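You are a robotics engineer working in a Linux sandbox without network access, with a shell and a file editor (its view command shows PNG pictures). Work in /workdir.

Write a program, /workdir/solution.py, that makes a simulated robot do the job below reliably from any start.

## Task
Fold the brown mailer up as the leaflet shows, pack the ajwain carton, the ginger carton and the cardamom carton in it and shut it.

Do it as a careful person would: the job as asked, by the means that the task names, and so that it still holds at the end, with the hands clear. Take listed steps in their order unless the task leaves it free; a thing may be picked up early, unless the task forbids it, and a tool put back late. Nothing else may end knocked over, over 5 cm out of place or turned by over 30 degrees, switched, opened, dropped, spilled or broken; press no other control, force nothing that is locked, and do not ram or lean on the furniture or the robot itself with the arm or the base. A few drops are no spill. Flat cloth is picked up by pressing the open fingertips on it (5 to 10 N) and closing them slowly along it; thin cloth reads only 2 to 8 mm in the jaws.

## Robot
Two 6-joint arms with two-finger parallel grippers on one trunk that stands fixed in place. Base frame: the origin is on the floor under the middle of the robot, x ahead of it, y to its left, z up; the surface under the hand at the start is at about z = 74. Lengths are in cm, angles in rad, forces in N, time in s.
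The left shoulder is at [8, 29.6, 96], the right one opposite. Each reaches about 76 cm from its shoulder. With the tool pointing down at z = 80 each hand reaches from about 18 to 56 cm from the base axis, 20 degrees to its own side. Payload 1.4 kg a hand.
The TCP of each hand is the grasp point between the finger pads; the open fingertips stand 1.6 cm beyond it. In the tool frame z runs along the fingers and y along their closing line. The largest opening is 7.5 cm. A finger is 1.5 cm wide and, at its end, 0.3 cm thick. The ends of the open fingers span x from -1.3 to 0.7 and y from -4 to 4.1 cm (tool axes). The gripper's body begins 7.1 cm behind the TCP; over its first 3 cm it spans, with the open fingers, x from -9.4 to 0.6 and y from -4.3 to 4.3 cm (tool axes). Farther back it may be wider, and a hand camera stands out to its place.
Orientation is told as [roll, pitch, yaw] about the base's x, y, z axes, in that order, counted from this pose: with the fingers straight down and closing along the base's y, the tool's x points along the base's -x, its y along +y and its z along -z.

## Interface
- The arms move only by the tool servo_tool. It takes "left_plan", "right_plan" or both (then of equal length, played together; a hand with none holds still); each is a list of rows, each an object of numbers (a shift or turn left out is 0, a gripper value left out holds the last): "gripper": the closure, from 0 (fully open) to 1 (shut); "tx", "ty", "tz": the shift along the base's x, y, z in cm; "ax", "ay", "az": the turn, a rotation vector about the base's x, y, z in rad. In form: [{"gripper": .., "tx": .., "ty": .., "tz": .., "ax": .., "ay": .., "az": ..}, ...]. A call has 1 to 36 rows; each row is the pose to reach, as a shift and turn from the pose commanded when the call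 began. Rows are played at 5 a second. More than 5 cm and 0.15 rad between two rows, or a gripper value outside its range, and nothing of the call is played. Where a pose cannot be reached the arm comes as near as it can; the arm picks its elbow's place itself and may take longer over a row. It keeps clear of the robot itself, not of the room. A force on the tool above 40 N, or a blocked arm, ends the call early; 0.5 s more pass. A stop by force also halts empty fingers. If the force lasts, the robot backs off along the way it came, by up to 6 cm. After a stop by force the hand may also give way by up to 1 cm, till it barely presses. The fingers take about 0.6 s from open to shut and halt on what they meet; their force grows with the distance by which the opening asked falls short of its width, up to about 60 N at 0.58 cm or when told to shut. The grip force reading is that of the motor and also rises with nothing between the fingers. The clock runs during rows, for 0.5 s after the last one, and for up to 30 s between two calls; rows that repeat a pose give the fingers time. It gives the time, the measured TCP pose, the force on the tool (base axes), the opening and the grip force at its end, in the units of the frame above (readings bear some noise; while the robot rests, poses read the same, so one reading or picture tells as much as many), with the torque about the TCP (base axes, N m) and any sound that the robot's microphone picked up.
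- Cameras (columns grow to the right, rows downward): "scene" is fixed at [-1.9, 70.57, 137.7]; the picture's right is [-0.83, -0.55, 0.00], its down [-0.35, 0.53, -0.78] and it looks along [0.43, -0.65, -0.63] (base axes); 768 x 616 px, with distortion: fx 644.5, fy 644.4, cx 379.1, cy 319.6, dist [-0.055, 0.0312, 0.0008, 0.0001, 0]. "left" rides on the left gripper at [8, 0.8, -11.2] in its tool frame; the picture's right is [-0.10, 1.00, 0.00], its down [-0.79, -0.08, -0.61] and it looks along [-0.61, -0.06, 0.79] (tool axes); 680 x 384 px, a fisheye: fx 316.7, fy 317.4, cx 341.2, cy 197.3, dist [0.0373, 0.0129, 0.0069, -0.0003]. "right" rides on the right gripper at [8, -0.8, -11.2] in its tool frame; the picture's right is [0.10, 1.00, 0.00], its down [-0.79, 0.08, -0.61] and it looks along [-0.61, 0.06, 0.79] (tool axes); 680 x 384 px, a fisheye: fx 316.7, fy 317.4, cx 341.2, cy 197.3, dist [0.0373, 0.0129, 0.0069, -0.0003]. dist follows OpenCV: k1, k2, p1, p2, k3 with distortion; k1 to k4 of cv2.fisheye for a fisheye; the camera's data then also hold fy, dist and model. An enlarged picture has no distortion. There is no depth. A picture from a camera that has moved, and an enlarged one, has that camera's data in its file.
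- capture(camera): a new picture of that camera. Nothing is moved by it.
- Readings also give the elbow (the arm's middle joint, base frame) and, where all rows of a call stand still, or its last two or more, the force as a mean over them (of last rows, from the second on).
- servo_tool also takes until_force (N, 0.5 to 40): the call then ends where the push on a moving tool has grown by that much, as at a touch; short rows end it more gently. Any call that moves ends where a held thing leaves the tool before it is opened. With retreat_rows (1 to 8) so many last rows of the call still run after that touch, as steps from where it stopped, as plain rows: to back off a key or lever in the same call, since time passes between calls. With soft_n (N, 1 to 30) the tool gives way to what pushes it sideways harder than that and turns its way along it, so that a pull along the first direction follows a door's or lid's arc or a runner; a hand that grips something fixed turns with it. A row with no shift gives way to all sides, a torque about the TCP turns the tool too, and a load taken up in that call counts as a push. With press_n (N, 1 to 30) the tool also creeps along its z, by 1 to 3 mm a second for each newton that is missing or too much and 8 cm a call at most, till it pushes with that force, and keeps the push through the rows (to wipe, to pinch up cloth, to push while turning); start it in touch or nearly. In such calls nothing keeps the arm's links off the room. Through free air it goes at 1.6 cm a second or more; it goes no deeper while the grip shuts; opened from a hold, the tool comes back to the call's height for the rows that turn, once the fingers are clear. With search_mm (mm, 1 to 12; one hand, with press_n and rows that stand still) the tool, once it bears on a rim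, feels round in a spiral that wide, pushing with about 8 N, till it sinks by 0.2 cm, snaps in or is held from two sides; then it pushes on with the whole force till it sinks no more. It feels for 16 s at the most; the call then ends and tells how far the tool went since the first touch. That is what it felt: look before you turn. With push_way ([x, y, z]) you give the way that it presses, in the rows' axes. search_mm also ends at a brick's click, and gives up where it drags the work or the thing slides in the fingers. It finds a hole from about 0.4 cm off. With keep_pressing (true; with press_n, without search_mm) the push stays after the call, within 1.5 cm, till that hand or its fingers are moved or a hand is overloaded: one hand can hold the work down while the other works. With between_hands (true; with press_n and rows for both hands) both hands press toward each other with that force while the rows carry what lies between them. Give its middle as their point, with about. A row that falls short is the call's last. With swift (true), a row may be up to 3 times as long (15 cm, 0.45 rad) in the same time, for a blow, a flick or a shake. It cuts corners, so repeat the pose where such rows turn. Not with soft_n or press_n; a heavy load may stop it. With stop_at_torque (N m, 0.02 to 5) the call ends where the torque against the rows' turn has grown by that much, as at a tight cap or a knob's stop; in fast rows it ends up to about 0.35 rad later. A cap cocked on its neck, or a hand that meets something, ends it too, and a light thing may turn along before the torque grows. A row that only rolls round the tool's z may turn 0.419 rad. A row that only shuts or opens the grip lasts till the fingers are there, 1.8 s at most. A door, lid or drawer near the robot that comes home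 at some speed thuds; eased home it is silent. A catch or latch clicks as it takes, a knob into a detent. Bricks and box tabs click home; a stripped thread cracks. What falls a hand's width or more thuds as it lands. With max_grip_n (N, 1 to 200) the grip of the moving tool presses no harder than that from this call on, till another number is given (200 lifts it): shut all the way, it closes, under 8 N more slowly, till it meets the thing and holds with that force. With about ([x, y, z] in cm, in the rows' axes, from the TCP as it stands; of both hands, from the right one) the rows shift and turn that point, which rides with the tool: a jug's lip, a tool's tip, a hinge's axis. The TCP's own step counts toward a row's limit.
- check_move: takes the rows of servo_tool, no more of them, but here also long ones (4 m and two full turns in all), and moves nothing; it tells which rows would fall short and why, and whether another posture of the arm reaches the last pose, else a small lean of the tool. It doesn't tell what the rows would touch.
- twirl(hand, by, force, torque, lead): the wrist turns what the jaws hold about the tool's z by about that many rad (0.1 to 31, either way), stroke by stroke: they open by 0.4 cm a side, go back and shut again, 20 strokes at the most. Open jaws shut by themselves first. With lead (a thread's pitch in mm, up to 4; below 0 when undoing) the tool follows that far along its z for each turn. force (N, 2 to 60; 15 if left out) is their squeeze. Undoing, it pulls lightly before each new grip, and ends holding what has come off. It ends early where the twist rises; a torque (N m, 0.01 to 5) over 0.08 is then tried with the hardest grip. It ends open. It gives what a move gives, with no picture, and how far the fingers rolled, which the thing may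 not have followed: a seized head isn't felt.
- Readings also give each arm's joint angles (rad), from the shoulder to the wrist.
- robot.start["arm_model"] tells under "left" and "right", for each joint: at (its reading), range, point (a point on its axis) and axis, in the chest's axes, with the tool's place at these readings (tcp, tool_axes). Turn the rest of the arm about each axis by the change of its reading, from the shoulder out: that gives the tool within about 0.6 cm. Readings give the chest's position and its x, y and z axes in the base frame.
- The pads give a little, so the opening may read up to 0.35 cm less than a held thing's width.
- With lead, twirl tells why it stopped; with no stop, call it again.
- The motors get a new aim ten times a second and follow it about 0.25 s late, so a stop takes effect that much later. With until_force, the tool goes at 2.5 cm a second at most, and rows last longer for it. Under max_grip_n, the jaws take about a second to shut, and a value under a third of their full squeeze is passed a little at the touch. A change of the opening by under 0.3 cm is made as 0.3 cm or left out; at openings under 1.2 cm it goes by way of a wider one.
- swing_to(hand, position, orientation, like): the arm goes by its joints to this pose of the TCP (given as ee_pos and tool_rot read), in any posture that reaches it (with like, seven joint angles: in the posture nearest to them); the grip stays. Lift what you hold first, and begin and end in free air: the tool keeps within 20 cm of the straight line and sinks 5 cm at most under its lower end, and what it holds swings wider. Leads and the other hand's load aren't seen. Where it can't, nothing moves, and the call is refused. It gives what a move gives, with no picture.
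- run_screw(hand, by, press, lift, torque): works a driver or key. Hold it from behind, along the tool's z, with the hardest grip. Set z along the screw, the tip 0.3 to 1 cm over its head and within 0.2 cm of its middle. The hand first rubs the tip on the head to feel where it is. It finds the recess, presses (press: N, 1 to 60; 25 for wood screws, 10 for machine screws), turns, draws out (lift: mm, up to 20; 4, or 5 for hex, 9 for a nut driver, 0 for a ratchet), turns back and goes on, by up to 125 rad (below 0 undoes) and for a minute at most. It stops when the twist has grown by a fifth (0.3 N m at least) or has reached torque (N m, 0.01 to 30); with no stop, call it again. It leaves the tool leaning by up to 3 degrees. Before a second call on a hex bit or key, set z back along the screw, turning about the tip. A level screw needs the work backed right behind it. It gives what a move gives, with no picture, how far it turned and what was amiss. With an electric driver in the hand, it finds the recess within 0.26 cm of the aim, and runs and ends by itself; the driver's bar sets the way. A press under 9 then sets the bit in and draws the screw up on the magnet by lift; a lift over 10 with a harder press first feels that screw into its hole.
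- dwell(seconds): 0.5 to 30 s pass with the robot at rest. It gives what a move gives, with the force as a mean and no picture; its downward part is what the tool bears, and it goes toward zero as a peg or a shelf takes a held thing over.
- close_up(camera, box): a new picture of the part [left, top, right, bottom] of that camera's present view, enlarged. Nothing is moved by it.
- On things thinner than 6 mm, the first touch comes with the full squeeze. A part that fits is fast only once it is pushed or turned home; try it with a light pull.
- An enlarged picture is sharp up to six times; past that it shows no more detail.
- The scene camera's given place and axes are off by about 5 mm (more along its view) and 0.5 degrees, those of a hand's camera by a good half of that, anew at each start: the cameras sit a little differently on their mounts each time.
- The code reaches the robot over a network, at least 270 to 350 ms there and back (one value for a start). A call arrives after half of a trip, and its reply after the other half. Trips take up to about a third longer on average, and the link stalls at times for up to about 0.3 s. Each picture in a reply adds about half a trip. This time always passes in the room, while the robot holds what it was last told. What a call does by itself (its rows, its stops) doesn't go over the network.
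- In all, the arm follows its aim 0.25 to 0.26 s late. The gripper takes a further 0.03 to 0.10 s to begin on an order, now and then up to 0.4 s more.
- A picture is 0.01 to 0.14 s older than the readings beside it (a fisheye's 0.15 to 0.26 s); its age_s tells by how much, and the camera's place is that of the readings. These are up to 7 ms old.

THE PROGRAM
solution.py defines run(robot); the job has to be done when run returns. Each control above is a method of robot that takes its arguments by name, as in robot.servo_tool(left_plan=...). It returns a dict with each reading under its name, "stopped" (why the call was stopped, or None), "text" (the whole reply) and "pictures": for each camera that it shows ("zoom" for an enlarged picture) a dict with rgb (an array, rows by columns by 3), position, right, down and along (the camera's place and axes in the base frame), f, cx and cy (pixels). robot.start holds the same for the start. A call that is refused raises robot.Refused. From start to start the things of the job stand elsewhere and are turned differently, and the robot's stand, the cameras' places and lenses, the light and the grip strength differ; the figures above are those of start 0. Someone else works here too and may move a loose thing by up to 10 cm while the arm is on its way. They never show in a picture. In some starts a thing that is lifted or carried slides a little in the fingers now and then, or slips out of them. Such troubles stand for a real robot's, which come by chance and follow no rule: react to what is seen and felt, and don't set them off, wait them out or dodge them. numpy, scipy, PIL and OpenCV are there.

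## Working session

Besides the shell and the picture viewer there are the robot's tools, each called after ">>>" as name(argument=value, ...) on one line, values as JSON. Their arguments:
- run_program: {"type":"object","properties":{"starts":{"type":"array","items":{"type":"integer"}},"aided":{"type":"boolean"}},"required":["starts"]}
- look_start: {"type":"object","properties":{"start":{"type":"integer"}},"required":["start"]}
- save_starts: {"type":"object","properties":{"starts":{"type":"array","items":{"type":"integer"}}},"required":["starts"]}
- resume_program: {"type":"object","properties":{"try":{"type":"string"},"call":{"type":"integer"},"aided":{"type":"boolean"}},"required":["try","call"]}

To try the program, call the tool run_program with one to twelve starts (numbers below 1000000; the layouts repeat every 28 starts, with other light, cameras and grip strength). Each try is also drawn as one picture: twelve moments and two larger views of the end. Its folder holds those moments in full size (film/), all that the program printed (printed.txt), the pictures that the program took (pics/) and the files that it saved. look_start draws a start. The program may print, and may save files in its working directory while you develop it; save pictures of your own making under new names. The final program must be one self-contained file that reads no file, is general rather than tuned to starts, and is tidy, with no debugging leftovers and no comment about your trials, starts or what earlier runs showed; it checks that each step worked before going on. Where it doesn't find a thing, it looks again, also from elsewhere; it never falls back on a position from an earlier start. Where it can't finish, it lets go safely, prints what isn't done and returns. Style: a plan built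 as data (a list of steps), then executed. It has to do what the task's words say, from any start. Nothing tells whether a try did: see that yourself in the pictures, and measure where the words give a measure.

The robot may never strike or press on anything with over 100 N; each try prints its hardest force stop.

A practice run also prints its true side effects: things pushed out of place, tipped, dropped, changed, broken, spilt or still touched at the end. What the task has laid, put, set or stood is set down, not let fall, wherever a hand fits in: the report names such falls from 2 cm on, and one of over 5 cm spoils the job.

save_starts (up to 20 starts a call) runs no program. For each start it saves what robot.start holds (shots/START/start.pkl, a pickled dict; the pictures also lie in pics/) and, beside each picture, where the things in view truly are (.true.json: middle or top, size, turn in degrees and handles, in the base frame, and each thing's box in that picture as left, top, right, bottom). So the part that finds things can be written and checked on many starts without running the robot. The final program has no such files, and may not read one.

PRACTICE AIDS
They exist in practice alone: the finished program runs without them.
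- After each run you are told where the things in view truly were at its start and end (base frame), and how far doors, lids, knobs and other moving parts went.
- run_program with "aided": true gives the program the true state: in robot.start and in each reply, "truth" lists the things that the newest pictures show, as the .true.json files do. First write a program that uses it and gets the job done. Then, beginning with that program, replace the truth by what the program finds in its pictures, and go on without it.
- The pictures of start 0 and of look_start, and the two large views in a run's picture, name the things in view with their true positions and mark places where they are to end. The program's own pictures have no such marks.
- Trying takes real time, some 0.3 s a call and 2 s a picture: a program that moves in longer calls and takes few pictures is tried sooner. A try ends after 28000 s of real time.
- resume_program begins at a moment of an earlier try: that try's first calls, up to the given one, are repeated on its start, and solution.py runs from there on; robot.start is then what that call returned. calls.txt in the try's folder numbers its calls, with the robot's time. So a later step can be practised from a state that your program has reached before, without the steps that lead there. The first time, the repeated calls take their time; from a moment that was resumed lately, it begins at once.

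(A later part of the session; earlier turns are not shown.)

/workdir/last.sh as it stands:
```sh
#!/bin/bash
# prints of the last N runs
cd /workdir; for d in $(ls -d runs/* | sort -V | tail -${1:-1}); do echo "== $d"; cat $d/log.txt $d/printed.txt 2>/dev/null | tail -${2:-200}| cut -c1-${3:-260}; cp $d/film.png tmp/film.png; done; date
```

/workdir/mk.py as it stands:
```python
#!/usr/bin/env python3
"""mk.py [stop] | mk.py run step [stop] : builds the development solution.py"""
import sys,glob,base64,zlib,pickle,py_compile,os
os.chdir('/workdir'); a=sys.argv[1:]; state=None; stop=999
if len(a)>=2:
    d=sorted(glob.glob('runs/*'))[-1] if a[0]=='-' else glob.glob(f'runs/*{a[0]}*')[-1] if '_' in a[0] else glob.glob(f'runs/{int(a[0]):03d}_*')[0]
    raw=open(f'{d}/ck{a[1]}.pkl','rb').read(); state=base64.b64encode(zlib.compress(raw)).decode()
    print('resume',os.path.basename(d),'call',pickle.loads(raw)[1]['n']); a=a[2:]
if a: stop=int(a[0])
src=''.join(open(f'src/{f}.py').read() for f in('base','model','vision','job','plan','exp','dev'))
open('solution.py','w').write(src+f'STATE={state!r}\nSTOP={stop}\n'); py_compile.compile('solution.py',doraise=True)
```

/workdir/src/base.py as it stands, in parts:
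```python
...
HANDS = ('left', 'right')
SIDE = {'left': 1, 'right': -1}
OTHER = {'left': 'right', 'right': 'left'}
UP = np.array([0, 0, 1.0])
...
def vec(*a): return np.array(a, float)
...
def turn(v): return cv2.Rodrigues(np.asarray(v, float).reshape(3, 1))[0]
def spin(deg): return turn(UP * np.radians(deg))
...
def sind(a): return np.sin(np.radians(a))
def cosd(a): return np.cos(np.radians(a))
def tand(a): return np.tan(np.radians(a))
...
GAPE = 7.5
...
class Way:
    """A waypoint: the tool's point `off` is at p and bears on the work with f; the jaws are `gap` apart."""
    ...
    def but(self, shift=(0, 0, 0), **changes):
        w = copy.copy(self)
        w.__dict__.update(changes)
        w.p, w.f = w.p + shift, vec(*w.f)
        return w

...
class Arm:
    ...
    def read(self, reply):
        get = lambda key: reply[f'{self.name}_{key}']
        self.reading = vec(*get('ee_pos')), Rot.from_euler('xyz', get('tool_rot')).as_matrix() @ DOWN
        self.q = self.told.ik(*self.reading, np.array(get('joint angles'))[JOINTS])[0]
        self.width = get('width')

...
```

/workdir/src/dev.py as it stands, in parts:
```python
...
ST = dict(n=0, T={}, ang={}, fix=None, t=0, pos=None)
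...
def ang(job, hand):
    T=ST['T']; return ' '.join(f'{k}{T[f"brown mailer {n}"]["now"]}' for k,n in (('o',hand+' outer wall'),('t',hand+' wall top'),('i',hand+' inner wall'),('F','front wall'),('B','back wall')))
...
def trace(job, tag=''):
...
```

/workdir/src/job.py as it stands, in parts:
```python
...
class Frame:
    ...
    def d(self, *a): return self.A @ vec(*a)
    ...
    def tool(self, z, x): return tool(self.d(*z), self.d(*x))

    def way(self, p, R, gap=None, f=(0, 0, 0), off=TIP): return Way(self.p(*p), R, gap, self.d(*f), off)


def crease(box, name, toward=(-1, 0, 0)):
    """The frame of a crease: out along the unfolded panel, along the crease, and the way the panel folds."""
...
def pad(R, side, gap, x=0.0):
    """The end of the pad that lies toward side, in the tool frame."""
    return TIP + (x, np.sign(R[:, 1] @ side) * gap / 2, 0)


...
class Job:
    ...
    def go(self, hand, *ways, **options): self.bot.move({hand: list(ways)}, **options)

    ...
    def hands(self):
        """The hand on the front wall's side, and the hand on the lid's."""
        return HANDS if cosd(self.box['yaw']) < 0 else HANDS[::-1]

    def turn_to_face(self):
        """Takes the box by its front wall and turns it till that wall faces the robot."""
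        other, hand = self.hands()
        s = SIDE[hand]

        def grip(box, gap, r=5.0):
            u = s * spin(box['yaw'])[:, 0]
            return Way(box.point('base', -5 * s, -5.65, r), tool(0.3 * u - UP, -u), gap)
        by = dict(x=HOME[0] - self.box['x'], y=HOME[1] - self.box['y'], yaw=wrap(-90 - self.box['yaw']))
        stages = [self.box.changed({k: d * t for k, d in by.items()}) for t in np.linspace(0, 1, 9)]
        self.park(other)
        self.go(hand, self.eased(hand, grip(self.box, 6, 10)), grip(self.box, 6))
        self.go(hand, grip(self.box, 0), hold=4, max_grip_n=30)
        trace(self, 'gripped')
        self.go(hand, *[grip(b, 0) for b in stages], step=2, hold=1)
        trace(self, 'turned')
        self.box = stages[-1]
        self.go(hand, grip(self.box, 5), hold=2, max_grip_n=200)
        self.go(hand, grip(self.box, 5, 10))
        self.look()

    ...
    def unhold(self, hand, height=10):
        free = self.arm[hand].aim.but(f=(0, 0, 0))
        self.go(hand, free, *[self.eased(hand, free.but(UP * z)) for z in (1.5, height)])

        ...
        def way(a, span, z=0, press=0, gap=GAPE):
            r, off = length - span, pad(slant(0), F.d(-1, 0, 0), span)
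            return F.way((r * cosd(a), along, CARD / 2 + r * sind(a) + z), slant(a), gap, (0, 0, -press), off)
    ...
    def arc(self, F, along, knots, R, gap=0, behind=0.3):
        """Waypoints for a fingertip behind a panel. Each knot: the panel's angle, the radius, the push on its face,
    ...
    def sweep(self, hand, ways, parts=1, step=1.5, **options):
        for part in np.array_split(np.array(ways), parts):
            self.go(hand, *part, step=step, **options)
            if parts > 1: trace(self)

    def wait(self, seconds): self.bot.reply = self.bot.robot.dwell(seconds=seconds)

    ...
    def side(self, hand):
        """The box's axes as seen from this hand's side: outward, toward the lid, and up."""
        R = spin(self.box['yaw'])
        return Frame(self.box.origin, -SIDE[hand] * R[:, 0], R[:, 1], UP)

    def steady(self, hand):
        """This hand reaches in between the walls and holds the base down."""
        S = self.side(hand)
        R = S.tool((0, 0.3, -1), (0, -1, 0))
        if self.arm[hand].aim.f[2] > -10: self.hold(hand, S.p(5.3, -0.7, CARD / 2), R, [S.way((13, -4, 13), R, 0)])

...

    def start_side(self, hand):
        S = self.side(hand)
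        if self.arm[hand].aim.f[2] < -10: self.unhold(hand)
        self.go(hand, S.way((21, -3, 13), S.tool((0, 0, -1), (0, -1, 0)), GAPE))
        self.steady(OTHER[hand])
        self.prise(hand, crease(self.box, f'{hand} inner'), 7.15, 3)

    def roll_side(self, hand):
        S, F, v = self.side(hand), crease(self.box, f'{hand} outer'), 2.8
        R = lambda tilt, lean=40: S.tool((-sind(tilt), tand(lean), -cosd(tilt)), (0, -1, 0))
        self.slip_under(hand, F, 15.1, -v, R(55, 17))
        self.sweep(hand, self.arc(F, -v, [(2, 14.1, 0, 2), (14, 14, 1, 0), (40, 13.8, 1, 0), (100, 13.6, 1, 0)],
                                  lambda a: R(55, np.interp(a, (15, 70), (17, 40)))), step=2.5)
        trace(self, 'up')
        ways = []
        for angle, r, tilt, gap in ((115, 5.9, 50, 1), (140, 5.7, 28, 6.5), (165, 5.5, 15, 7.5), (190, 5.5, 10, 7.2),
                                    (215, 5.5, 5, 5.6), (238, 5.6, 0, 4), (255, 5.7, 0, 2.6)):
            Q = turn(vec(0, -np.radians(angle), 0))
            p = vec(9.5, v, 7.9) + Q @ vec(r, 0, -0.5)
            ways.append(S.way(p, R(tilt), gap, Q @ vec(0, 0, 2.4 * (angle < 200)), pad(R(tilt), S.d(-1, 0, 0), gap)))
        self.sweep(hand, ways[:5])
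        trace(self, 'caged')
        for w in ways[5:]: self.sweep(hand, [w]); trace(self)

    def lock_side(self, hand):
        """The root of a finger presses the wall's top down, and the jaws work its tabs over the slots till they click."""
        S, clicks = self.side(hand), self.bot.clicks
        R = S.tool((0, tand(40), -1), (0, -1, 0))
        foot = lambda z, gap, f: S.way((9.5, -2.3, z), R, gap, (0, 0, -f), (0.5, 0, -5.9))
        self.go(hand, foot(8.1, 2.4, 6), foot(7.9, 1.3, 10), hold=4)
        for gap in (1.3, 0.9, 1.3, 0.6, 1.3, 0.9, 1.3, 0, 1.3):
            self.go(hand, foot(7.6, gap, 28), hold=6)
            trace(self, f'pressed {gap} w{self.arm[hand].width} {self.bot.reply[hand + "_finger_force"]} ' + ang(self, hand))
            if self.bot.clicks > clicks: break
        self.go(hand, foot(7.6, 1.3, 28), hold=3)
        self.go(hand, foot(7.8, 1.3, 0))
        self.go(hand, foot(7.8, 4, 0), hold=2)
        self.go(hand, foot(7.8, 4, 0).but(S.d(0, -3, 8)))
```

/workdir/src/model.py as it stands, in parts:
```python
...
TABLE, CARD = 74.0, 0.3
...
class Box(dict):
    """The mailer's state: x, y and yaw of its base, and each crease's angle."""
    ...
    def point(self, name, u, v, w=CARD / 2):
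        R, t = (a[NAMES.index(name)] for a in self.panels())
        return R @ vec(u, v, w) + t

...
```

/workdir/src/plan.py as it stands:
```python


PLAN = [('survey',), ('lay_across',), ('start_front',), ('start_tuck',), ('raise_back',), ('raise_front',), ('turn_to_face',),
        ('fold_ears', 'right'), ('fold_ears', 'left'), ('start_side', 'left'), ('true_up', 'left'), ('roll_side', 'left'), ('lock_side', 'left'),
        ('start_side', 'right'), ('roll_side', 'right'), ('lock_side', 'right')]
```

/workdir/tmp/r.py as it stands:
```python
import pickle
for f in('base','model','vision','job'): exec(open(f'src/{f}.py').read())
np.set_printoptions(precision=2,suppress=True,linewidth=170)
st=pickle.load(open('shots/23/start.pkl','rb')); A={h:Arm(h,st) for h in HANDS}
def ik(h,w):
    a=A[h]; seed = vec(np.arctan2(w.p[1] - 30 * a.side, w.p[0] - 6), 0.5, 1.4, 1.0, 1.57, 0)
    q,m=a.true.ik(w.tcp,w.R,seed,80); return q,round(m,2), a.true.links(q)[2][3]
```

```bash
cd /workdir && python3 - <<'E'
s=open('src/job.py').read()
i=s.index("    def start_side"); j=s.index("    def lock_side")
s=s[:i]+'''    def start_side(self, hand):
        """The other hand lifts the box by its front, and a finger gets under the side's flap."""
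        S, holder = self.side(hand), OTHER[hand]
        under = lambda u, z: S.way((u, -2.8, z), S.tool((-sind(55), 0.3, -cosd(55)), (0, -1, 0)), 0)
        for h in HANDS:
            if self.arm[h].aim.f[2] < -10: self.unhold(h, 12)
        self.go(hand, under(20, 14), under(28, 9), under(27.5, 1))
        grip = lambda gap, r=5.0: self.by_front(holder, self.box, gap, r)
        self.go(holder, grip(5, 11), grip(5))
        self.go(holder, grip(0), hold=4, max_grip_n=30)
        self.go(holder, grip(0, 7), hold=1)
        trace(self, f'lifted {ST["T"]["brown mailer"]["centre"]}')
        self.go(hand, under(27, 0.4), under(24, 0.4), step=1.5)
        self.go(holder, grip(0, 5.1), step=1, hold=1)
        self.go(holder, grip(5, 5.1), hold=2, max_grip_n=200)
        self.go(holder, grip(5, 11))
        self.steady(holder)
        trace(self, 'under')

    def roll_side(self, hand):
        S, F, v = self.side(hand), crease(self.box, f'{hand} outer'), 2.8
        R = lambda tilt, lean=40: S.tool((-sind(tilt), tand(lean), -cosd(tilt)), (0, -1, 0))
        self.sweep(hand, self.arc(F, -v, [(2, 14.1, 0, 0), (14, 14, 1, 0), (40, 13.8, 1, 0), (100, 13.6, 1, 0)],
                                  lambda a: R(55, np.interp(a, (15, 70), (17, 40)))), step=2.5)
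        trace(self, 'up')
        ways = []
        for angle, r, tilt, gap in ((115, 5.9, 50, 1), (140, 5.7, 28, 6.5), (165, 5.5, 15, 7.5), (190, 5.5, 10, 7.2),
                                    (215, 5.5, 5, 5.6), (238, 5.6, 0, 4), (255, 5.7, 0, 2.6)):
            Q = turn(vec(0, -np.radians(angle), 0))
            p = vec(9.5, v, 7.9) + Q @ vec(r, 0, -0.5)
            ways.append(S.way(p, R(tilt), gap, Q @ vec(0, 0, 2.4 * (angle < 200)), pad(R(tilt), S.d(-1, 0, 0), gap)))
        for w in ways: self.sweep(hand, [w]); trace(self)

'''+s[j:]
s=s.replace("for gap in (1.3, 0.9, 1.3, 0.6, 1.3, 0.9, 1.3, 0, 1.3):","for gap in (1.3, 0.55, 1.3, 0.5, 1.3, 0, 1.3, 0, 1.3):")
s=s.replace('''        other, hand = self.hands()
        s = SIDE[hand]

        def grip(box, gap, r=5.0):
            u = s * spin(box['yaw'])[:, 0]
            return Way(box.point('base', -5 * s, -5.65, r), tool(0.3 * u - UP, -u), gap)
''','''        other, hand = self.hands()
        grip = lambda box, gap, r=5.0: self.by_front(hand, box, gap, r)
''')
s=s.replace('''    def turn_to_face(self):''','''    def by_front(self, hand, box, gap, height):
        """The jaws astride the front wall, toward this hand's end of it."""
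        u = SIDE[hand] * spin(box['yaw'])[:, 0]
        return Way(box.point('base', -4 * SIDE[hand], -5.7, height), tool(0.3 * u - UP, -u), gap)

    def turn_to_face(self):''')
open('src/job.py','w').write(s)
E
./mk.py 73 13
```

```text
resume 073_start23 call 157
```

>>> resume_program(try="073_start23", call=157, aided=true)

```text
start 23: the program ran to its end; ended at 465 s after 28 calls; force stops 1, the hardest at 47 N; side effects: mailer is still touched; mailer right side is still touched; mailer right inner is still touched; mailer right roll is still touched; picture: runs/074_start23/film.png
truly, at the start (base frame, cm): brown mailer middle [43.7, -6.1, 74.1], turned -81.0 degrees; ajwain carton middle [53.4, 18.2, 74.8], turned 136.0 degrees; brown mailer inside top [44.1, -6.0, 74.3], turned -81.0 degrees; ginger carton middle [44.7, 37.7, 74.8], turned 56.0 degrees; cardamom carton middle [42.5, -41.9, 74.8], turned -119.0 degrees; brown mailer left front ear middle [32.7, 4.3, 74.1], turned to -0.0 degrees (shut 90.0, open 0.0); brown mailer left inner wall middle [40.3, 15.1, 74.1], turned to 0.0 degrees (shut 90.0, open 0.0); brown mailer left wall top middle [40.9, 11.2, 74.1], turned to 0.0 degrees (shut 90.0, open 0.0); brown mailer left outer wall middle [41.6, 7.3, 74.1], turned to -0.0 degrees (shut 90.0, open 0.0); brown mailer front wall middle [34.6, -7.6, 74.1], turned to 0.0 degrees (shut 90.0, open 0.0); brown mailer right front ear middle [36.6, -19.4, 74.1], turned to -0.0 degrees (shut 90.0, open 0.0); brown mailer right outer wall middle [45.9, -19.4, 74.1], turned to -0.0 degrees (shut 90.0, open 0.0); brown mailer left back ear middle [50.8, 7.3, 74.1], turned to 0.0 degrees (shut 90.0, open 0.0); brown mailer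 right wall top middle [46.6, -23.3, 74.1], turned to 0.0 degrees (shut 90.0, open 0.0); brown mailer right inner wall middle [47.2, -27.2, 74.1], turned to 0.0 degrees (shut 90.0, open 0.0); brown mailer back wall middle [52.9, -4.6, 74.1], turned to -0.0 degrees (shut 90.0, open 0.0)
truly, at the end (base frame, cm): brown mailer middle [40.9, 0.7, 74.2], turned -89.0 degrees; ajwain carton middle [48.8, 29.3, 74.8], turned 79.0 degrees; ginger carton middle [45.0, 37.1, 74.8], turned 57.0 degrees; cardamom carton middle [42.5, -41.9, 74.8], turned -119.0 degrees; brown mailer right outer wall middle [41.0, -9.1, 77.9], turned to 89.6 degrees (shut 90.0, open 0.0); brown mailer right wall top middle [40.9, -8.8, 81.5], turned to 90.6 degrees (shut 90.0, open 0.0); brown mailer left inner wall middle [40.7, 9.9, 77.9], turned to 90.1 degrees (shut 90.0, open 0.0); brown mailer left front ear middle [37.5, 10.2, 77.7], turned to 89.5 degrees (shut 90.0, open 0.0); brown mailer right front ear middle [37.8, -8.8, 77.7], turned to 89.5 degrees (shut 90.0, open 0.0); brown mailer left outer wall middle [40.7, 10.6, 77.9], turned to 89.6 degrees (shut 90.0, open 0.0); brown mailer front wall middle [35.1, 0.7, 77.8], turned to 89.1 degrees (shut 90.0, open 0.0); brown mailer left back ear middle [43.9, 10.3, 77.8], turned to 89.5 degrees (shut 90.0, open 0.0); brown mailer left wall top middle [40.7, 10.3, 81.5], turned to 89.3 degrees (shut 90.0, open 0.0); brown mailer back wall middle [46.6, 0.8, 78.0], turned to 88.6 degrees (shut 90.0, open 0.0); brown mailer right lid wing middle [48.5, -10.6, 86.8], turned to -1.3 degrees (shut 90.0, open 0.0); brown mailer lid middle [48.3, 0.8, 86.8], turned to -16.9 degrees (shut 90.0, open 0.0)
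truly, parts that move: brown mailer left front ear turns from 90 (shut) to 0 (open) degrees: -0 at the start, -0 to 90 on the way, 89.5 at the end; brown mailer left inner wall turns from 90 (shut) to 0 (open) degrees: 0 at the start, 0 to 134.6 on the way, 90.1 at the end; brown mailer left wall top turns from 90 (shut) to 0 (open) degrees: 0 at the start, 0 to 90.3 on the way, 89.3 at the end; brown mailer left outer wall turns from 90 (shut) to 0 (open) degrees: -0 at the start, -0 to 90.3 on the way, 89.6 at the end; brown mailer front wall turns from 90 (shut) to 0 (open) degrees: 0 at the start, 0 to 89.7 on the way, 89.1 at the end; brown mailer right front ear turns from 90 (shut) to 0 (open) degrees: -0 at the start, -0 to 91.1 on the way, 89.5 at the end; brown mailer right outer wall turns from 90 (shut) to 0 (open) degrees: -0 at the start, -0 to 90.3 on the way, 89.6 at the end; brown mailer left back ear turns from 90 (shut) to 0 (open) degrees: 0 at the start, 0 to 89.5 on the way, 89.5 at the end
```

```bash
cd /workdir && ./last.sh 1 44
```

```text
== runs/074_start23
[13] start_side ['right'] call 157 t=402
  lifted [40.0, 0.6, 75.3] M-0.4,-0.6 y0 tilt2 F=89 |l -4.4,-6.3,6.2 e-0.4,-0.6,-0.8 P0,-0,3 w0.26 |r 27.5,-3.4,0.2 e0,-0.6,-0.8 P-2,-0,-1
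  under M-0.4,-0.2 y0 ro=3 rt=1 ri=1 |l -5.3,-1.1,0.3 e0.0,-0.4,-0.1 P-0,0,-23 |r 24.4,-2.7,0.2 e0.4,0.1,-0.2 P-4,0,-3
  end
[14] roll_side ['right'] call 168 t=430
  up M-0.5,-0.1 y1 rbe=90 ro=90 rt=11 ri=10 |r 8.0,2.6,13.1 e0.2,-0.2,-0.5 P-4,2,-5
   rt=14 ri=13 |r 7.3,2.7,13.3 e-0.2,-0.1,-0.2 P-4,1,-6
   rt=38 ri=14 |r 4.9,2.5,12.0 e-0.5,-0.3,0.0 P-3,3,-7 raw-2,3,-2
   ro=89 rt=68 |r 3.9,2.4,9.3 e-0.4,-0.4,-0.5 P3,-2,-1
   rbe=89 ro=85 rt=88 ri=22 |r 4.1,2.5,6.8 e0.1,-0.3,-0.6 P3,-3,1
   ro=86 rt=84 ri=38 |r 4.2,3.3,5.6 e-0.5,0.5,0.4 P3,-4,3
   rbe=90 ro=90 rt=99 ri=44 |r 5.4,3.4,4.0 e-0.7,0.6,0.6 P2,-3,1
   rfe=90 ri=62 |r 7.0,3.5,3.2 e-0.5,0.7,0.6 P2,-4,2
  end
[15] lock_side ['right'] call 176 t=445
  pressed 1.3 w2.05 42.5 o89.2 t87.7 i78.5 F89.7 B88.1 ro=89 rt=88 ri=78 |r 8.9,-2.2,7.7 e-0.6,0.1,0.1 P3,-4,-25 w2.05
  pressed 0.55 w1.98 49.3 o89.2 t85.9 i81.0 F89.7 B88.1 rt=86 ri=81 |r 8.9,-2.1,7.7 e-0.6,0.2,0.1 P3,-4,-25 w1.98
  pressed 1.3 w1.91 46.8 o89.2 t84.3 i83.3 F89.7 B88.2 rt=84 ri=83
  pressed 0.5 w1.88 43.8 o89.2 t82.9 i85.3 F89.7 B88.2 rt=83 ri=85
  pressed 1.3 w1.82 29.7 o89.2 t81.6 i87.1 F89.7 B88.2 rt=82 ri=87 |r 8.9,-2.1,7.7 e-0.6,0.2,0.1 P3,-4,-26 w1.82
   TEXT heard: click, click
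   TEXT stops so far: 1, the hardest at 47 N
STOP stopped in row 7 (right hand): the force on the tool passed its limit at 47 N (the readings are from after the stop); the commanded pose is now the me
   TEXT stops so far: 1, the hardest at 47 N
FAIL Trouble('a move ended early: stopped in row 7 (right hand): the force on the tool passed its limit at 47 N (the readings are from after the stop); the commanded pose is now the measured one')
  fail M-0.5,0.3 y1 tilt1 rt=91 ri=90 |r 9.0,3.8,2.4 e-0.1,-0.1,0 P0,-0,1 w0.86
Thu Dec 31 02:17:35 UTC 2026
```

```bash
cd /workdir && python3 - <<'E'
s=open('src/job.py').read()
j=s.index("    def lock_side")
s=s[:j]+'''    def lock_side(self, hand):
        """The jaws squeeze the inner wall home. If its tabs do not drop in, the root of a finger presses on its top."""
        S, clicks = self.side(hand), self.bot.clicks
        R = S.tool((0, tand(40), -1), (0, -1, 0))
        foot = lambda gap, f: S.way((9.4, -2.3, 7.7 if f else 8.7), R, gap, (0, 0, -f), (0.5, 0, -5.9))
        self.go(hand, foot(2.6, 0))
        for f in (0, 0, 0, 0, 15, 22, 22, 26):
            for gap in (0, self.arm[hand].width + 0.4):
                self.go(hand, foot(gap and self.arm[hand].width + 0.5, f), hold=6)
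                trace(self, f'pressed {f} w{self.arm[hand].width} {self.bot.reply[hand + "_finger_force"]} ' + ang(self, hand))
            if self.bot.clicks > clicks: break
        self.go(hand, foot(1.5, 0))
        self.go(hand, foot(4, 0), hold=2)
        self.go(hand, foot(4, 0).but(S.d(0, -3, 8)))
'''
open('src/job.py','w').write(s)
E
./mk.py 74 15
```

```text
resume 074_start23 call 176
```

>>> resume_program(try="074_start23", call=176, aided=true)

```text
start 23: the program ran to its end; ended at 474 s after 15 calls; force stops 0; side effects: mailer is still touched; picture: runs/075_start23/film.png
truly, at the start (base frame, cm): brown mailer middle [43.7, -6.1, 74.1], turned -81.0 degrees; ajwain carton middle [53.4, 18.2, 74.8], turned 136.0 degrees; brown mailer inside top [44.1, -6.0, 74.3], turned -81.0 degrees; ginger carton middle [44.7, 37.7, 74.8], turned 56.0 degrees; cardamom carton middle [42.5, -41.9, 74.8], turned -119.0 degrees; brown mailer left front ear middle [32.7, 4.3, 74.1], turned to -0.0 degrees (shut 90.0, open 0.0); brown mailer left inner wall middle [40.3, 15.1, 74.1], turned to 0.0 degrees (shut 90.0, open 0.0); brown mailer left wall top middle [40.9, 11.2, 74.1], turned to 0.0 degrees (shut 90.0, open 0.0); brown mailer left outer wall middle [41.6, 7.3, 74.1], turned to -0.0 degrees (shut 90.0, open 0.0); brown mailer front wall middle [34.6, -7.6, 74.1], turned to 0.0 degrees (shut 90.0, open 0.0); brown mailer right front ear middle [36.6, -19.4, 74.1], turned to -0.0 degrees (shut 90.0, open 0.0); brown mailer right outer wall middle [45.9, -19.4, 74.1], turned to -0.0 degrees (shut 90.0, open 0.0); brown mailer left back ear middle [50.8, 7.3, 74.1], turned to 0.0 degrees (shut 90.0, open 0.0); brown mailer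 right wall top middle [46.6, -23.3, 74.1], turned to 0.0 degrees (shut 90.0, open 0.0); brown mailer right inner wall middle [47.2, -27.2, 74.1], turned to 0.0 degrees (shut 90.0, open 0.0); brown mailer back wall middle [52.9, -4.6, 74.1], turned to -0.0 degrees (shut 90.0, open 0.0)
truly, at the end (base frame, cm): brown mailer middle [40.5, 0.6, 74.1], turned -90.0 degrees; ajwain carton middle [48.8, 29.3, 74.8], turned 79.0 degrees; ginger carton middle [45.0, 37.1, 74.8], turned 57.0 degrees; cardamom carton middle [42.5, -41.9, 74.8], turned -119.0 degrees; brown mailer right wall top middle [40.6, -8.9, 81.5], turned to 89.7 degrees (shut 90.0, open 0.0); brown mailer left inner wall middle [40.5, 9.8, 77.9], turned to 90.2 degrees (shut 90.0, open 0.0); brown mailer left front ear middle [37.3, 10.1, 77.7], turned to 89.5 degrees (shut 90.0, open 0.0); brown mailer left outer wall middle [40.4, 10.5, 77.8], turned to 89.6 degrees (shut 90.0, open 0.0); brown mailer front wall middle [34.8, 0.6, 77.8], turned to 89.3 degrees (shut 90.0, open 0.0); brown mailer left wall top middle [40.4, 10.2, 81.5], turned to 89.3 degrees (shut 90.0, open 0.0); brown mailer right outer wall middle [40.6, -9.2, 77.8], turned to 89.6 degrees (shut 90.0, open 0.0); brown mailer right front ear middle [37.4, -8.9, 77.7], turned to 89.5 degrees (shut 90.0, open 0.0); brown mailer back wall middle [46.2, 0.7, 77.8], turned to 89.2 degrees (shut 90.0, open 0.0); brown mailer right lid wing middle [48.0, -10.7, 86.6], turned to -1.2 degrees (shut 90.0, open 0.0); brown mailer lid middle [47.9, 0.7, 86.7], turned to -16.4 degrees (shut 90.0, open 0.0); brown mailer left lid wing middle [47.7, 12.1, 86.7], turned to 1.1 degrees (shut 90.0, open 0.0)
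truly, parts that move: brown mailer left front ear turns from 90 (shut) to 0 (open) degrees: -0 at the start, -0 to 89.5 on the way, 89.5 at the end; brown mailer left inner wall turns from 90 (shut) to 0 (open) degrees: 0 at the start, 0 to 90.2 on the way, 90.2 at the end; brown mailer left wall top turns from 90 (shut) to 0 (open) degrees: 0 at the start, 0 to 89.4 on the way, 89.3 at the end; brown mailer left outer wall turns from 90 (shut) to 0 (open) degrees: -0 at the start, -0 to 89.6 on the way, 89.6 at the end; brown mailer front wall turns from 90 (shut) to 0 (open) degrees: 0 at the start, 0 to 89.7 on the way, 89.3 at the end; brown mailer right front ear turns from 90 (shut) to 0 (open) degrees: -0 at the start, -0 to 91.1 on the way, 89.5 at the end; brown mailer right outer wall turns from 90 (shut) to 0 (open) degrees: -0 at the start, -0 to 90.3 on the way, 89.6 at the end; brown mailer left back ear turns from 90 (shut) to 0 (open) degrees: 0 at the start, 0 to 89.5 on the way, 89.5 at the end
```

```bash
cd /workdir && ./last.sh 1 44
```

```text
== runs/075_start23
[15] lock_side ['right'] call 176 t=445
  pressed 0 w2.05 50.7 o89.2 t89.9 i75.4 F89.7 B88.1 ro=89 rt=90 ri=75 |r 8.9,-1.9,8.5 e-0.5,0.4,-0.2 P5,-6,8 raw-0,0,-0 w2.05
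  pressed 0 w2.54 0.4 o89.1 t90.3 i73.2 F89.7 B88.1 ri=73 |r 8.9,-2.0,8.6 e-0.5,0.3,-0.1 P4,-5,6 raw1,-1,2
  pressed 0 w1.85 50.8 o89.2 t83.8 i84.0 F89.7 B88.1 M-0.4,-0.1 y1 rt=84 ri=84 |r 8.9,-2.0,8.6 e-0.5,0.3,-0.1 P4,-5,7 raw-1,0,0 w1.85
  pressed 0 w2.34 0.8 o89.1 t85.2 i80.8 F89.7 B88.2 rt=85 ri=81
  pressed 0 w0.86 51.7 o89.9 t71.3 i108.9 F87.3 B86.8 M-0.5,-0.1 y1 F=87 B=87 rt=71 ri=109
  pressed 0 w1.35 0.0 o89.7 t77.9 i101.4 F87.6 B87.3 rt=78 ri=101
  pressed 0 w0.86 50.8 o89.7 t78.7 i101.6 F87.6 B87.4 M-0.4,-0.1 y0
  pressed 0 w1.39 0.1 o89.7 t79.0 i100.3 F87.6 B87.4 rt=79 ri=100
   TEXT heard: click, click
  pressed 15 w0.86 50.9 o89.7 t81.7 i98.7 F88.5 B88.5 F=88 B=88 rt=82 ri=99 |r 9.1,-2.5,7.6 e-0.3,-0.2,-0.1 P2,-2,-14 w0.86
  pressed 15 w1.35 0.0 o89.6 t90.0 i89.8 F89.2 B89.1 rt=90 ri=90
  end |r 9.4,-5.4,16.3 e0,-0.1,-0.4 P2,-3,3
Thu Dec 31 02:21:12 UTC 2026
```

```bash
cd /workdir && python3 - <<'E'
s=open('src/job.py').read()
j=s.index("    def lock_side")
s=s[:j]+'''    def lock_side(self, hand):
        """The jaws squeeze the inner wall home, and the root of a finger presses its tabs into their slots."""
        S, arm, clicks = self.side(hand), self.arm[hand], self.bot.clicks
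        R = S.tool((0, tand(40), -1), (0, -1, 0))
        foot = lambda gap, f=0: S.way((9.4, -2.3, 7.7 if f else 8.7), R, gap, (0, 0, -f), (0.5, 0, -5.9))
        self.go(hand, foot(2.6))
        for _ in range(8):
            self.go(hand, foot(0), hold=7)
            home = arm.width < 1.1
            self.go(hand, foot(arm.width + 0.5), hold=3)
            trace(self, ang(self, hand))
            if home: break
        for gap, f in ((1.35, 16), (0, 20), (1.35, 20), (0, 26), (1.35, 26), (0, 26), (1.35, 26)):
            if self.bot.clicks > clicks: break
            self.go(hand, foot(gap, f), hold=6)
            trace(self, f'pressed {f} ' + ang(self, hand))
        self.go(hand, foot(1.4, 12), hold=3)
        self.go(hand, foot(1.4), foot(4), hold=2)
        self.go(hand, foot(4).but(S.d(0, -3, 8)))

    def fold_wing(self, hand):
        """One finger takes the wing round, the other gets behind the lid, and the jaws crease it."""
        S, F = self.side(hand), crease(self.box, f'{hand} wing', UP)
        R = F.tool((-1, -tand(40), 0), (0, 1, 0))
        way = lambda out, n, gap=GAPE: F.way((out, 19.0, n), R, gap, off=pad(R, F.d(0, 0, 1), gap))
        if self.arm[hand].aim.f[2] < -10: self.unhold(hand, 12)
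        self.go(hand, S.way((16, -4, 16), S.tool((-0.5, 0, -1), (0, -1, 0)), GAPE), way(10, 6))
        self.steady(OTHER[hand], 3.2)
        self.go(hand, way(10, -2), way(4.7, -2))
        for out, n in ((4.5, 2), (3.6, 4.8), (2, 5.8), (0, 5.6), (-2, 4.7), (-3.5, 3.8)):
            self.go(hand, way(out, n), step=1.5); trace(self)
        self.go(hand, way(-4.2, 3.0, 4.5), way(-4.5, 2.1, 2.3), step=0.7, hold=2)
        trace(self, f'creased {self.arm[hand].width}')
        self.wait(10)
        self.go(hand, way(-4.2, 3.0, 4.5), way(-2.5, 4.6), way(1, 5.5), way(6, 5.5), step=1.5)
        self.go(hand, way(10, 6))
'''
s=s.replace('''    def steady(self, hand):''','''    def steady(self, hand, out=5.3):''').replace("S.p(5.3, -0.7, CARD / 2), R, [S.way((13, -4, 13), R, 0)])","S.p(out, -0.7, CARD / 2), R, [S.way((13, -4, 13), R, 0)])")
open('src/job.py','w').write(s)
s=open('src/plan.py').read()
s=s.replace("('lock_side', 'right')]","('lock_side', 'right'),\n        ('look',), ('fold_wing', 'left'), ('look',), ('fold_wing', 'right')]")
open('src/plan.py','w').write(s)
E
./mk.py 75 16
```

```text
resume 075_start23 call 190
```

>>> resume_program(try="075_start23", call=190, aided=true)

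```text
start 23: the program ran to its end; ended at 487 s after 5 calls; force stops 0; side effects: mailer is still touched; picture: runs/076_start23/film.png
truly, at the start (base frame, cm): brown mailer middle [43.7, -6.1, 74.1], turned -81.0 degrees; ajwain carton middle [53.4, 18.2, 74.8], turned 136.0 degrees; brown mailer inside top [44.1, -6.0, 74.3], turned -81.0 degrees; ginger carton middle [44.7, 37.7, 74.8], turned 56.0 degrees; cardamom carton middle [42.5, -41.9, 74.8], turned -119.0 degrees; brown mailer left front ear middle [32.7, 4.3, 74.1], turned to -0.0 degrees (shut 90.0, open 0.0); brown mailer left inner wall middle [40.3, 15.1, 74.1], turned to 0.0 degrees (shut 90.0, open 0.0); brown mailer left wall top middle [40.9, 11.2, 74.1], turned to 0.0 degrees (shut 90.0, open 0.0); brown mailer left outer wall middle [41.6, 7.3, 74.1], turned to -0.0 degrees (shut 90.0, open 0.0); brown mailer front wall middle [34.6, -7.6, 74.1], turned to 0.0 degrees (shut 90.0, open 0.0); brown mailer right front ear middle [36.6, -19.4, 74.1], turned to -0.0 degrees (shut 90.0, open 0.0); brown mailer right outer wall middle [45.9, -19.4, 74.1], turned to -0.0 degrees (shut 90.0, open 0.0); brown mailer left back ear middle [50.8, 7.3, 74.1], turned to 0.0 degrees (shut 90.0, open 0.0); brown mailer right wall top middle [46.6, -23.3, 74.1], turned to 0.0 degrees (shut 90.0, open 0.0); brown mailer right inner wall middle [47.2, -27.2, 74.1], turned to 0.0 degrees (shut 90.0, open 0.0); brown mailer back wall middle [52.9, -4.6, 74.1], turned to -0.0 degrees (shut 90.0, open 0.0)
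truly, at the end (base frame, cm): brown mailer middle [40.5, 0.6, 74.1], turned -90.0 degrees; ajwain carton middle [48.8, 29.3, 74.8], turned 79.0 degrees; ginger carton middle [45.0, 37.1, 74.8], turned 57.0 degrees; cardamom carton middle [42.5, -41.9, 74.8], turned -119.0 degrees; brown mailer front wall middle [34.8, 0.6, 77.8], turned to 89.3 degrees (shut 90.0, open 0.0); brown mailer right inner wall middle [40.6, -8.5, 77.9], turned to 89.7 degrees (shut 90.0, open 0.0); brown mailer right front ear middle [37.4, -8.9, 77.7], turned to 89.5 degrees (shut 90.0, open 0.0); brown mailer right outer wall middle [40.6, -9.2, 77.8], turned to 89.6 degrees (shut 90.0, open 0.0); brown mailer back wall middle [46.2, 0.7, 77.8], turned to 89.2 degrees (shut 90.0, open 0.0); brown mailer left lid wing middle [47.7, 12.1, 86.7], turned to 1.1 degrees (shut 90.0, open 0.0); brown mailer right wall top middle [40.6, -8.9, 81.5], turned to 89.7 degrees (shut 90.0, open 0.0); brown mailer left inner wall middle [40.5, 9.8, 77.9], turned to 90.2 degrees (shut 90.0, open 0.0); brown mailer left front ear middle [37.3, 10.1, 77.7], turned to 89.5 degrees (shut 90.0, open 0.0); brown mailer left outer wall middle [40.4, 10.5, 77.8], turned to 89.6 degrees (shut 90.0, open 0.0); brown mailer left wall top middle [40.4, 10.2, 81.5], turned to 89.3 degrees (shut 90.0, open 0.0); brown mailer left back ear middle [43.6, 10.2, 77.7], turned to 89.5 degrees (shut 90.0, open 0.0)
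truly, parts that move: brown mailer left front ear turns from 90 (shut) to 0 (open) degrees: -0 at the start, -0 to 89.5 on the way, 89.5 at the end; brown mailer left inner wall turns from 90 (shut) to 0 (open) degrees: 0 at the start, 0 to 90.2 on the way, 90.2 at the end; brown mailer left wall top turns from 90 (shut) to 0 (open) degrees: 0 at the start, 0 to 89.3 on the way, 89.3 at the end; brown mailer left outer wall turns from 90 (shut) to 0 (open) degrees: -0 at the start, -0 to 89.6 on the way, 89.6 at the end; brown mailer front wall turns from 90 (shut) to 0 (open) degrees: 0 at the start, 0 to 89.7 on the way, 89.3 at the end; brown mailer right front ear turns from 90 (shut) to 0 (open) degrees: -0 at the start, -0 to 89.7 on the way, 89.5 at the end; brown mailer right outer wall turns from 90 (shut) to 0 (open) degrees: -0 at the start, -0 to 90.2 on the way, 89.6 at the end; brown mailer left back ear turns from 90 (shut) to 0 (open) degrees: 0 at the start, 0 to 89.5 on the way, 89.5 at the end
```

```bash
cd /workdir && ./last.sh 1 44
```

```text
== runs/076_start23
[16] look  call 190 t=474
  look {'x': 40.1, 'y': 0.6, 'yaw': -89.7}
  end M0.0,0.0 y0
[17] fold_wing ['left'] call 190 t=474
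FAIL Trouble('the left hand cannot reach [49. 19. 87.]')
  fail |l -18.9,1.6,14.5 e-0.2,-0.2,-0.5 P1,0,-0 |r 3.0,-1.2,0.5 e-0.2,-0.5,0.1 P1,-0,-22
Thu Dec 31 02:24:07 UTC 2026
```

```bash
cd /workdir && cat > tmp/t3.py <<'E'
exec(open('tmp/r.py').read())
print(A['left'].told.limits.T)
box=Box(40,0,-90); box.update(front=89,back=89,lid=-17)
F=crease(box,'left wing',UP)
for g in (30,40,50,60):
  for name,x in (('up',(0,1,0)),('down',(0,-1,0))):
    R=F.tool((-1,-tand(g),0),x)
    print(g,name,[ (lambda r:(r[0] if i==1 else '',r[1]))(ik('left',F.way((o,19,n),R,7.5,off=pad(R,F.d(0,0,1),7.5)))) for i,(o,n) in enumerate(((10,-2),(4.7,-2),(-4,3)))])
E
python3 tmp/t3.py
```

```text
[[-2.58 -1.54  0.03 -1.54  0.03 -2.06]
 [ 3.02  2.06  3.05  1.54  3.11  2.06]]
30 up [('', np.float64(3.87)), (array([-0.03,  1.25,  0.82,  1.42,  0.53,  1.52]), np.float64(0.0)), ('', np.float64(0.0))]
30 down [('', np.float64(5.38)), (array([ 0.06,  1.31,  0.41,  1.54,  0.51, -1.46]), np.float64(2.65)), ('', np.float64(0.0))]
40 up [('', np.float64(4.91)), (array([-0.  ,  2.06,  0.03,  1.54,  0.7 ,  1.49]), np.float64(23.5)), ('', np.float64(0.0))]
40 down [('', np.float64(4.47)), (array([ 0.1 ,  1.4 ,  0.16,  1.54,  0.67, -1.4 ]), np.float64(2.17)), ('', np.float64(0.01))]
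50 up [('', np.float64(7.22)), (array([0.03, 1.3 , 0.49, 1.54, 0.86, 1.61]), np.float64(2.55)), ('', np.float64(0.0))]
50 down [('', np.float64(9.26)), (array([ 0.15,  1.17,  0.56,  1.49,  0.83, -1.35]), np.float64(6.36)), ('', np.float64(0.01))]
60 up [('', np.float64(5.31)), (array([0.07, 1.41, 0.18, 1.54, 1.02, 1.66]), np.float64(4.15)), ('', np.float64(0.0))]
60 down [('', np.float64(10.7)), (array([ 0.21,  1.2 ,  0.44,  1.46,  0.99, -1.32]), np.float64(8.42)), ('', np.float64(1.05))]
```

```bash
cd /workdir && cat > tmp/t3.py <<'E'
exec(open('tmp/r.py').read())
box=Box(41,0,-90); box.update(front=89,back=89,lid=-20)
F=crease(box,'left wing',UP)
for g in (20,30,40):
  for fw in (0,12,22):
    R=F.tool((-1,-tand(g),-tand(fw)),(0,1,0))
    print(g,fw,[ (lambda r:(r[0] if i==1 else '',float(r[1])))(ik('left',F.way((o,19,n),R,gp,off=pad(R,F.d(0,0,1),gp)))) for i,(o,n,gp) in enumerate(((10,-2,0),(4.7,-2,0),(0,5.6,7.5),(-3.5,3.8,7.5),(-4.5,2.1,2.3)))])
E
python3 tmp/t3.py
```

```text
20 0 [('', 2.99), (array([-0.04,  1.18,  1.09,  1.35,  0.37,  1.46]), 0.01), ('', 0.01), ('', 0.01), ('', 0.28)]
20 12 [('', 0.0), (array([-0.04,  0.86,  1.64,  0.57,  0.39,  2.04]), 0.0), ('', 4.49), ('', 8.21), ('', 9.82)]
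20 22 [('', 1.91), (array([-0.02,  0.71,  1.95,  0.05,  0.49,  2.06]), 7.56), ('', 10.76), ('', 13.48), ('', 14.93)]
30 0 [('', 2.12), (array([-0.03,  1.14,  1.02,  1.39,  0.53,  1.52]), 0.01), ('', 0.0), ('', 0.0), ('', 0.0)]
30 12 [('', 0.0), (array([-0.02,  0.86,  1.49,  0.84,  0.55,  1.94]), 0.0), ('', 1.23), ('', 4.23), ('', 5.64)]
30 22 [('', 0.0), (array([-0.01,  0.69,  1.8 ,  0.42,  0.61,  2.06]), 4.28), ('', 7.18), ('', 9.77), ('', 11.25)]
40 0 [('', 2.73), (array([-0.  ,  1.14,  0.91,  1.47,  0.7 ,  1.57]), 0.0), ('', 0.0), ('', 0.0), ('', 0.0)]
40 12 [('', 0.0), (array([0.  , 0.88, 1.35, 1.03, 0.71, 1.9 ]), 0.0), ('', 0.0), ('', 2.14), ('', 3.33)]
40 22 [('', 0.0), (array([0.02, 0.71, 1.63, 0.7 , 0.75, 2.06]), 2.49), ('', 5.04), ('', 7.31), ('', 8.69)]
```

```bash
cd /workdir && python3 - <<'E'
s=open('src/job.py').read()
j=s.index("    def fold_wing")
s=s[:j]+'''    def fold_wing(self, hand):
        """One finger takes the wing round, the other gets behind the lid, and the jaws crease it."""
        S, F = self.side(hand), crease(self.box, f'{hand} wing', UP)

        def way(out, n, gap=GAPE, ahead=0):
            R = F.tool((-1, -tand(35), -tand(ahead)), (0, 1, 0))
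            return F.way((out, 19.0, n), R, gap, off=pad(R, F.d(0, 0, 1), gap))
        if self.arm[hand].aim.f[2] < -10: self.unhold(hand, 12)
        self.go(hand, S.way((16, -4, 16), S.tool((-0.5, 0, -1), (0, -1, 0)), 0), way(10, 6, 0))
        self.steady(OTHER[hand], 3.2)
        self.go(hand, way(9, -2.5, 0, 10), way(4.7, -2.5, 0, 10))
        for w in ((4.5, 2, 0, 5), (3.6, 4.8, 4), (2, 5.8), (0, 5.6), (-2, 4.7), (-3.5, 3.8)):
            self.go(hand, way(*w), step=1.5); trace(self)
        self.go(hand, way(-4.2, 3.0, 4.5), way(-4.5, 2.1, 2.3), step=0.7, hold=2)
        trace(self, f'creased {self.arm[hand].width}')
        self.wait(10)
        self.go(hand, way(-4.2, 3.0, 4.5), way(-2.5, 4.6), way(1, 5.5), way(6, 6.5), step=1.5)
        self.go(hand, way(10, 6, 0))
'''
open('src/job.py','w').write(s)
E
./mk.py 75 16
```

```text
resume 075_start23 call 190
```

>>> resume_program(try="075_start23", call=190, aided=true)

```text
start 23: the program ran to its end; ended at 556 s after 31 calls; force stops 0; side effects: mailer is still touched; picture: runs/077_start23/film.png
truly, at the start (base frame, cm): brown mailer middle [43.7, -6.1, 74.1], turned -81.0 degrees; ajwain carton middle [53.4, 18.2, 74.8], turned 136.0 degrees; brown mailer inside top [44.1, -6.0, 74.3], turned -81.0 degrees; ginger carton middle [44.7, 37.7, 74.8], turned 56.0 degrees; cardamom carton middle [42.5, -41.9, 74.8], turned -119.0 degrees; brown mailer left front ear middle [32.7, 4.3, 74.1], turned to -0.0 degrees (shut 90.0, open 0.0); brown mailer left inner wall middle [40.3, 15.1, 74.1], turned to 0.0 degrees (shut 90.0, open 0.0); brown mailer left wall top middle [40.9, 11.2, 74.1], turned to 0.0 degrees (shut 90.0, open 0.0); brown mailer left outer wall middle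 [41.6, 7.3, 74.1], turned to -0.0 degrees (shut 90.0, open 0.0); brown mailer front wall middle [34.6, -7.6, 74.1], turned to 0.0 degrees (shut 90.0, open 0.0); brown mailer right front ear middle [36.6, -19.4, 74.1], turned to -0.0 degrees (shut 90.0, open 0.0); brown mailer right outer wall middle [45.9, -19.4, 74.1], turned to -0.0 degrees (shut 90.0, open 0.0); brown mailer left back ear middle [50.8, 7.3, 74.1], turned to 0.0 degrees (shut 90.0, open 0.0); brown mailer right wall top middle [46.6, -23.3, 74.1], turned to 0.0 degrees (shut 90.0, open 0.0); brown mailer right inner wall middle [47.2, -27.2, 74.1], turned to 0.0 degrees (shut 90.0, open 0.0); brown mailer back wall middle [52.9, -4.6, 74.1], turned to -0.0 degrees (shut 90.0, open 0.0)
truly, at the end (base frame, cm): brown mailer middle [40.5, 0.6, 74.1], turned -90.0 degrees; ajwain carton middle [48.8, 29.3, 74.8], turned 79.0 degrees; brown mailer inside top [40.9, 0.6, 74.3], turned -90.0 degrees; ginger carton middle [45.0, 37.1, 74.8], turned 57.0 degrees; cardamom carton middle [42.5, -41.9, 74.8], turned -119.0 degrees; brown mailer front wall middle [34.8, 0.6, 77.8], turned to 89.5 degrees (shut 90.0, open 0.0); brown mailer left inner wall middle [40.5, 9.8, 77.9], turned to 90.3 degrees (shut 90.0, open 0.0); brown mailer left front ear middle [37.3, 10.1, 77.7], turned to 89.5 degrees (shut 90.0, open 0.0); brown mailer left outer wall middle [40.4, 10.5, 77.8], turned to 89.6 degrees (shut 90.0, open 0.0); brown mailer back wall middle [46.2, 0.7, 77.8], turned to 89.1 degrees (shut 90.0, open 0.0); brown mailer left wall top middle [40.5, 10.2, 81.5], turned to 89.1 degrees (shut 90.0, open 0.0); brown mailer right lid wing middle [45.7, -7.9, 87.5], turned to 92.6 degrees (shut 90.0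, open 0.0); brown mailer right inner wall middle [40.6, -8.5, 77.9], turned to 89.8 degrees (shut 90.0, open 0.0); brown mailer right outer wall middle [40.6, -9.2, 77.8], turned to 89.6 degrees (shut 90.0, open 0.0); brown mailer right wall top middle [40.6, -8.9, 81.5], turned to 89.7 degrees (shut 90.0, open 0.0); brown mailer left lid wing middle [45.5, 9.2, 87.5], turned to 93.4 degrees (shut 90.0, open 0.0)
truly, parts that move: brown mailer left front ear turns from 90 (shut) to 0 (open) degrees: -0 at the start, -0 to 89.5 on the way, 89.5 at the end; brown mailer left inner wall turns from 90 (shut) to 0 (open) degrees: 0 at the start, 0 to 90.3 on the way, 90.3 at the end; brown mailer left wall top turns from 90 (shut) to 0 (open) degrees: 0 at the start, 0 to 89.3 on the way, 89.1 at the end; brown mailer left outer wall turns from 90 (shut) to 0 (open) degrees: -0 at the start, -0 to 89.6 on the way, 89.6 at the end; brown mailer front wall turns from 90 (shut) to 0 (open) degrees: 0 at the start, 0 to 89.5 on the way, 89.5 at the end; brown mailer right front ear turns from 90 (shut) to 0 (open) degrees: -0 at the start, -0 to 89.5 on the way, 89.5 at the end; brown mailer right outer wall turns from 90 (shut) to 0 (open) degrees: -0 at the start, -0 to 89.6 on the way, 89.6 at the end; brown mailer left back ear turns from 90 (shut) to 0 (open) degrees: 0 at the start, 0 to 0 on the way, 0 at the end
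```

```bash
cd /workdir && ./last.sh 1 44
```

```text
== runs/077_start23
[16] look  call 190 t=474
  look {'x': 40.1, 'y': 0.6, 'yaw': -89.7}
  end M0.0,0.0 y0
[17] fold_wing ['left'] call 190 t=474
   F=89 B=90 Lid=-11 lw=17 |l -13.2,5.6,12.8 e0.0,0,-1.0 P-2,-3,1 |r 3.1,-1.1,0.5 e-0.1,-0.4,0.1 P1,-0,-21
   lw=47 |l -12.9,3.3,13.9 e-0.6,0.3,-0.7 P2,-2,0
   lw=71 |l -11.2,1.9,14.3 e-0.5,-0.1,-0.6 P2,-1,0
   Lid=-14 lw=93 |l -9.2,2.0,14.2 e-0.5,-0.2,-0.7 P2,-0,-0
   Lid=-18 lw=116 |l -7.2,2.7,14.3 e-0.4,-0.4,-0.4 P2,1,-1
   lw=135 |l -5.6,3.6,13.8 e-0.4,-0.3,-0.5 P1,-0,-0
  creased 2.34 lw=156 |l -4.8,5.3,13.0 e-0.6,-0.2,-0.8 P1,-2,-0
  end Lid=-19 lw=93 |l -18.9,1.6,14.3 e-0.2,-0.2,-0.7 P2,0,-1
[18] look  call 205 t=513
  look {'x': 40.1, 'y': 0.6, 'yaw': -89.7}
  end
[19] fold_wing ['right'] call 205 t=513
   rw=15 |l -3.2,-1.1,0.3 e0.0,-0.4,-0.1 P-0,0,-23 |r 13.5,5.8,12.6 e0.3,-0.1,-1.2 P1,-4,2
   rw=46 |r 12.9,3.5,13.8 e0.6,0.3,-1.0 P0,-5,3
   Lid=-12 rw=68 |r 11.3,2.4,14.2 e0.5,0.1,-0.9 P0,-4,2
   Lid=-14 rw=91 |r 9.2,2.3,13.8 e0.5,-0.1,-1.2 P1,-4,2
   Lid=-18 rw=117 |r 7.1,3.0,14.0 e0.4,-0.3,-0.8 P1,-3,2
   rw=135 |r 5.7,3.8,13.7 e0.5,-0.4,-0.7 P0,-3,1
  creased 2.38 B=89 Lid=-19 rw=156 |r 4.7,5.5,12.9 e0.5,-0.3,-1.0 P1,-4,0
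  end rw=93 |r 18.9,1.8,14.4 e0.2,-0.3,-0.8 P-0,-2,1
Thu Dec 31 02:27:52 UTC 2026
```

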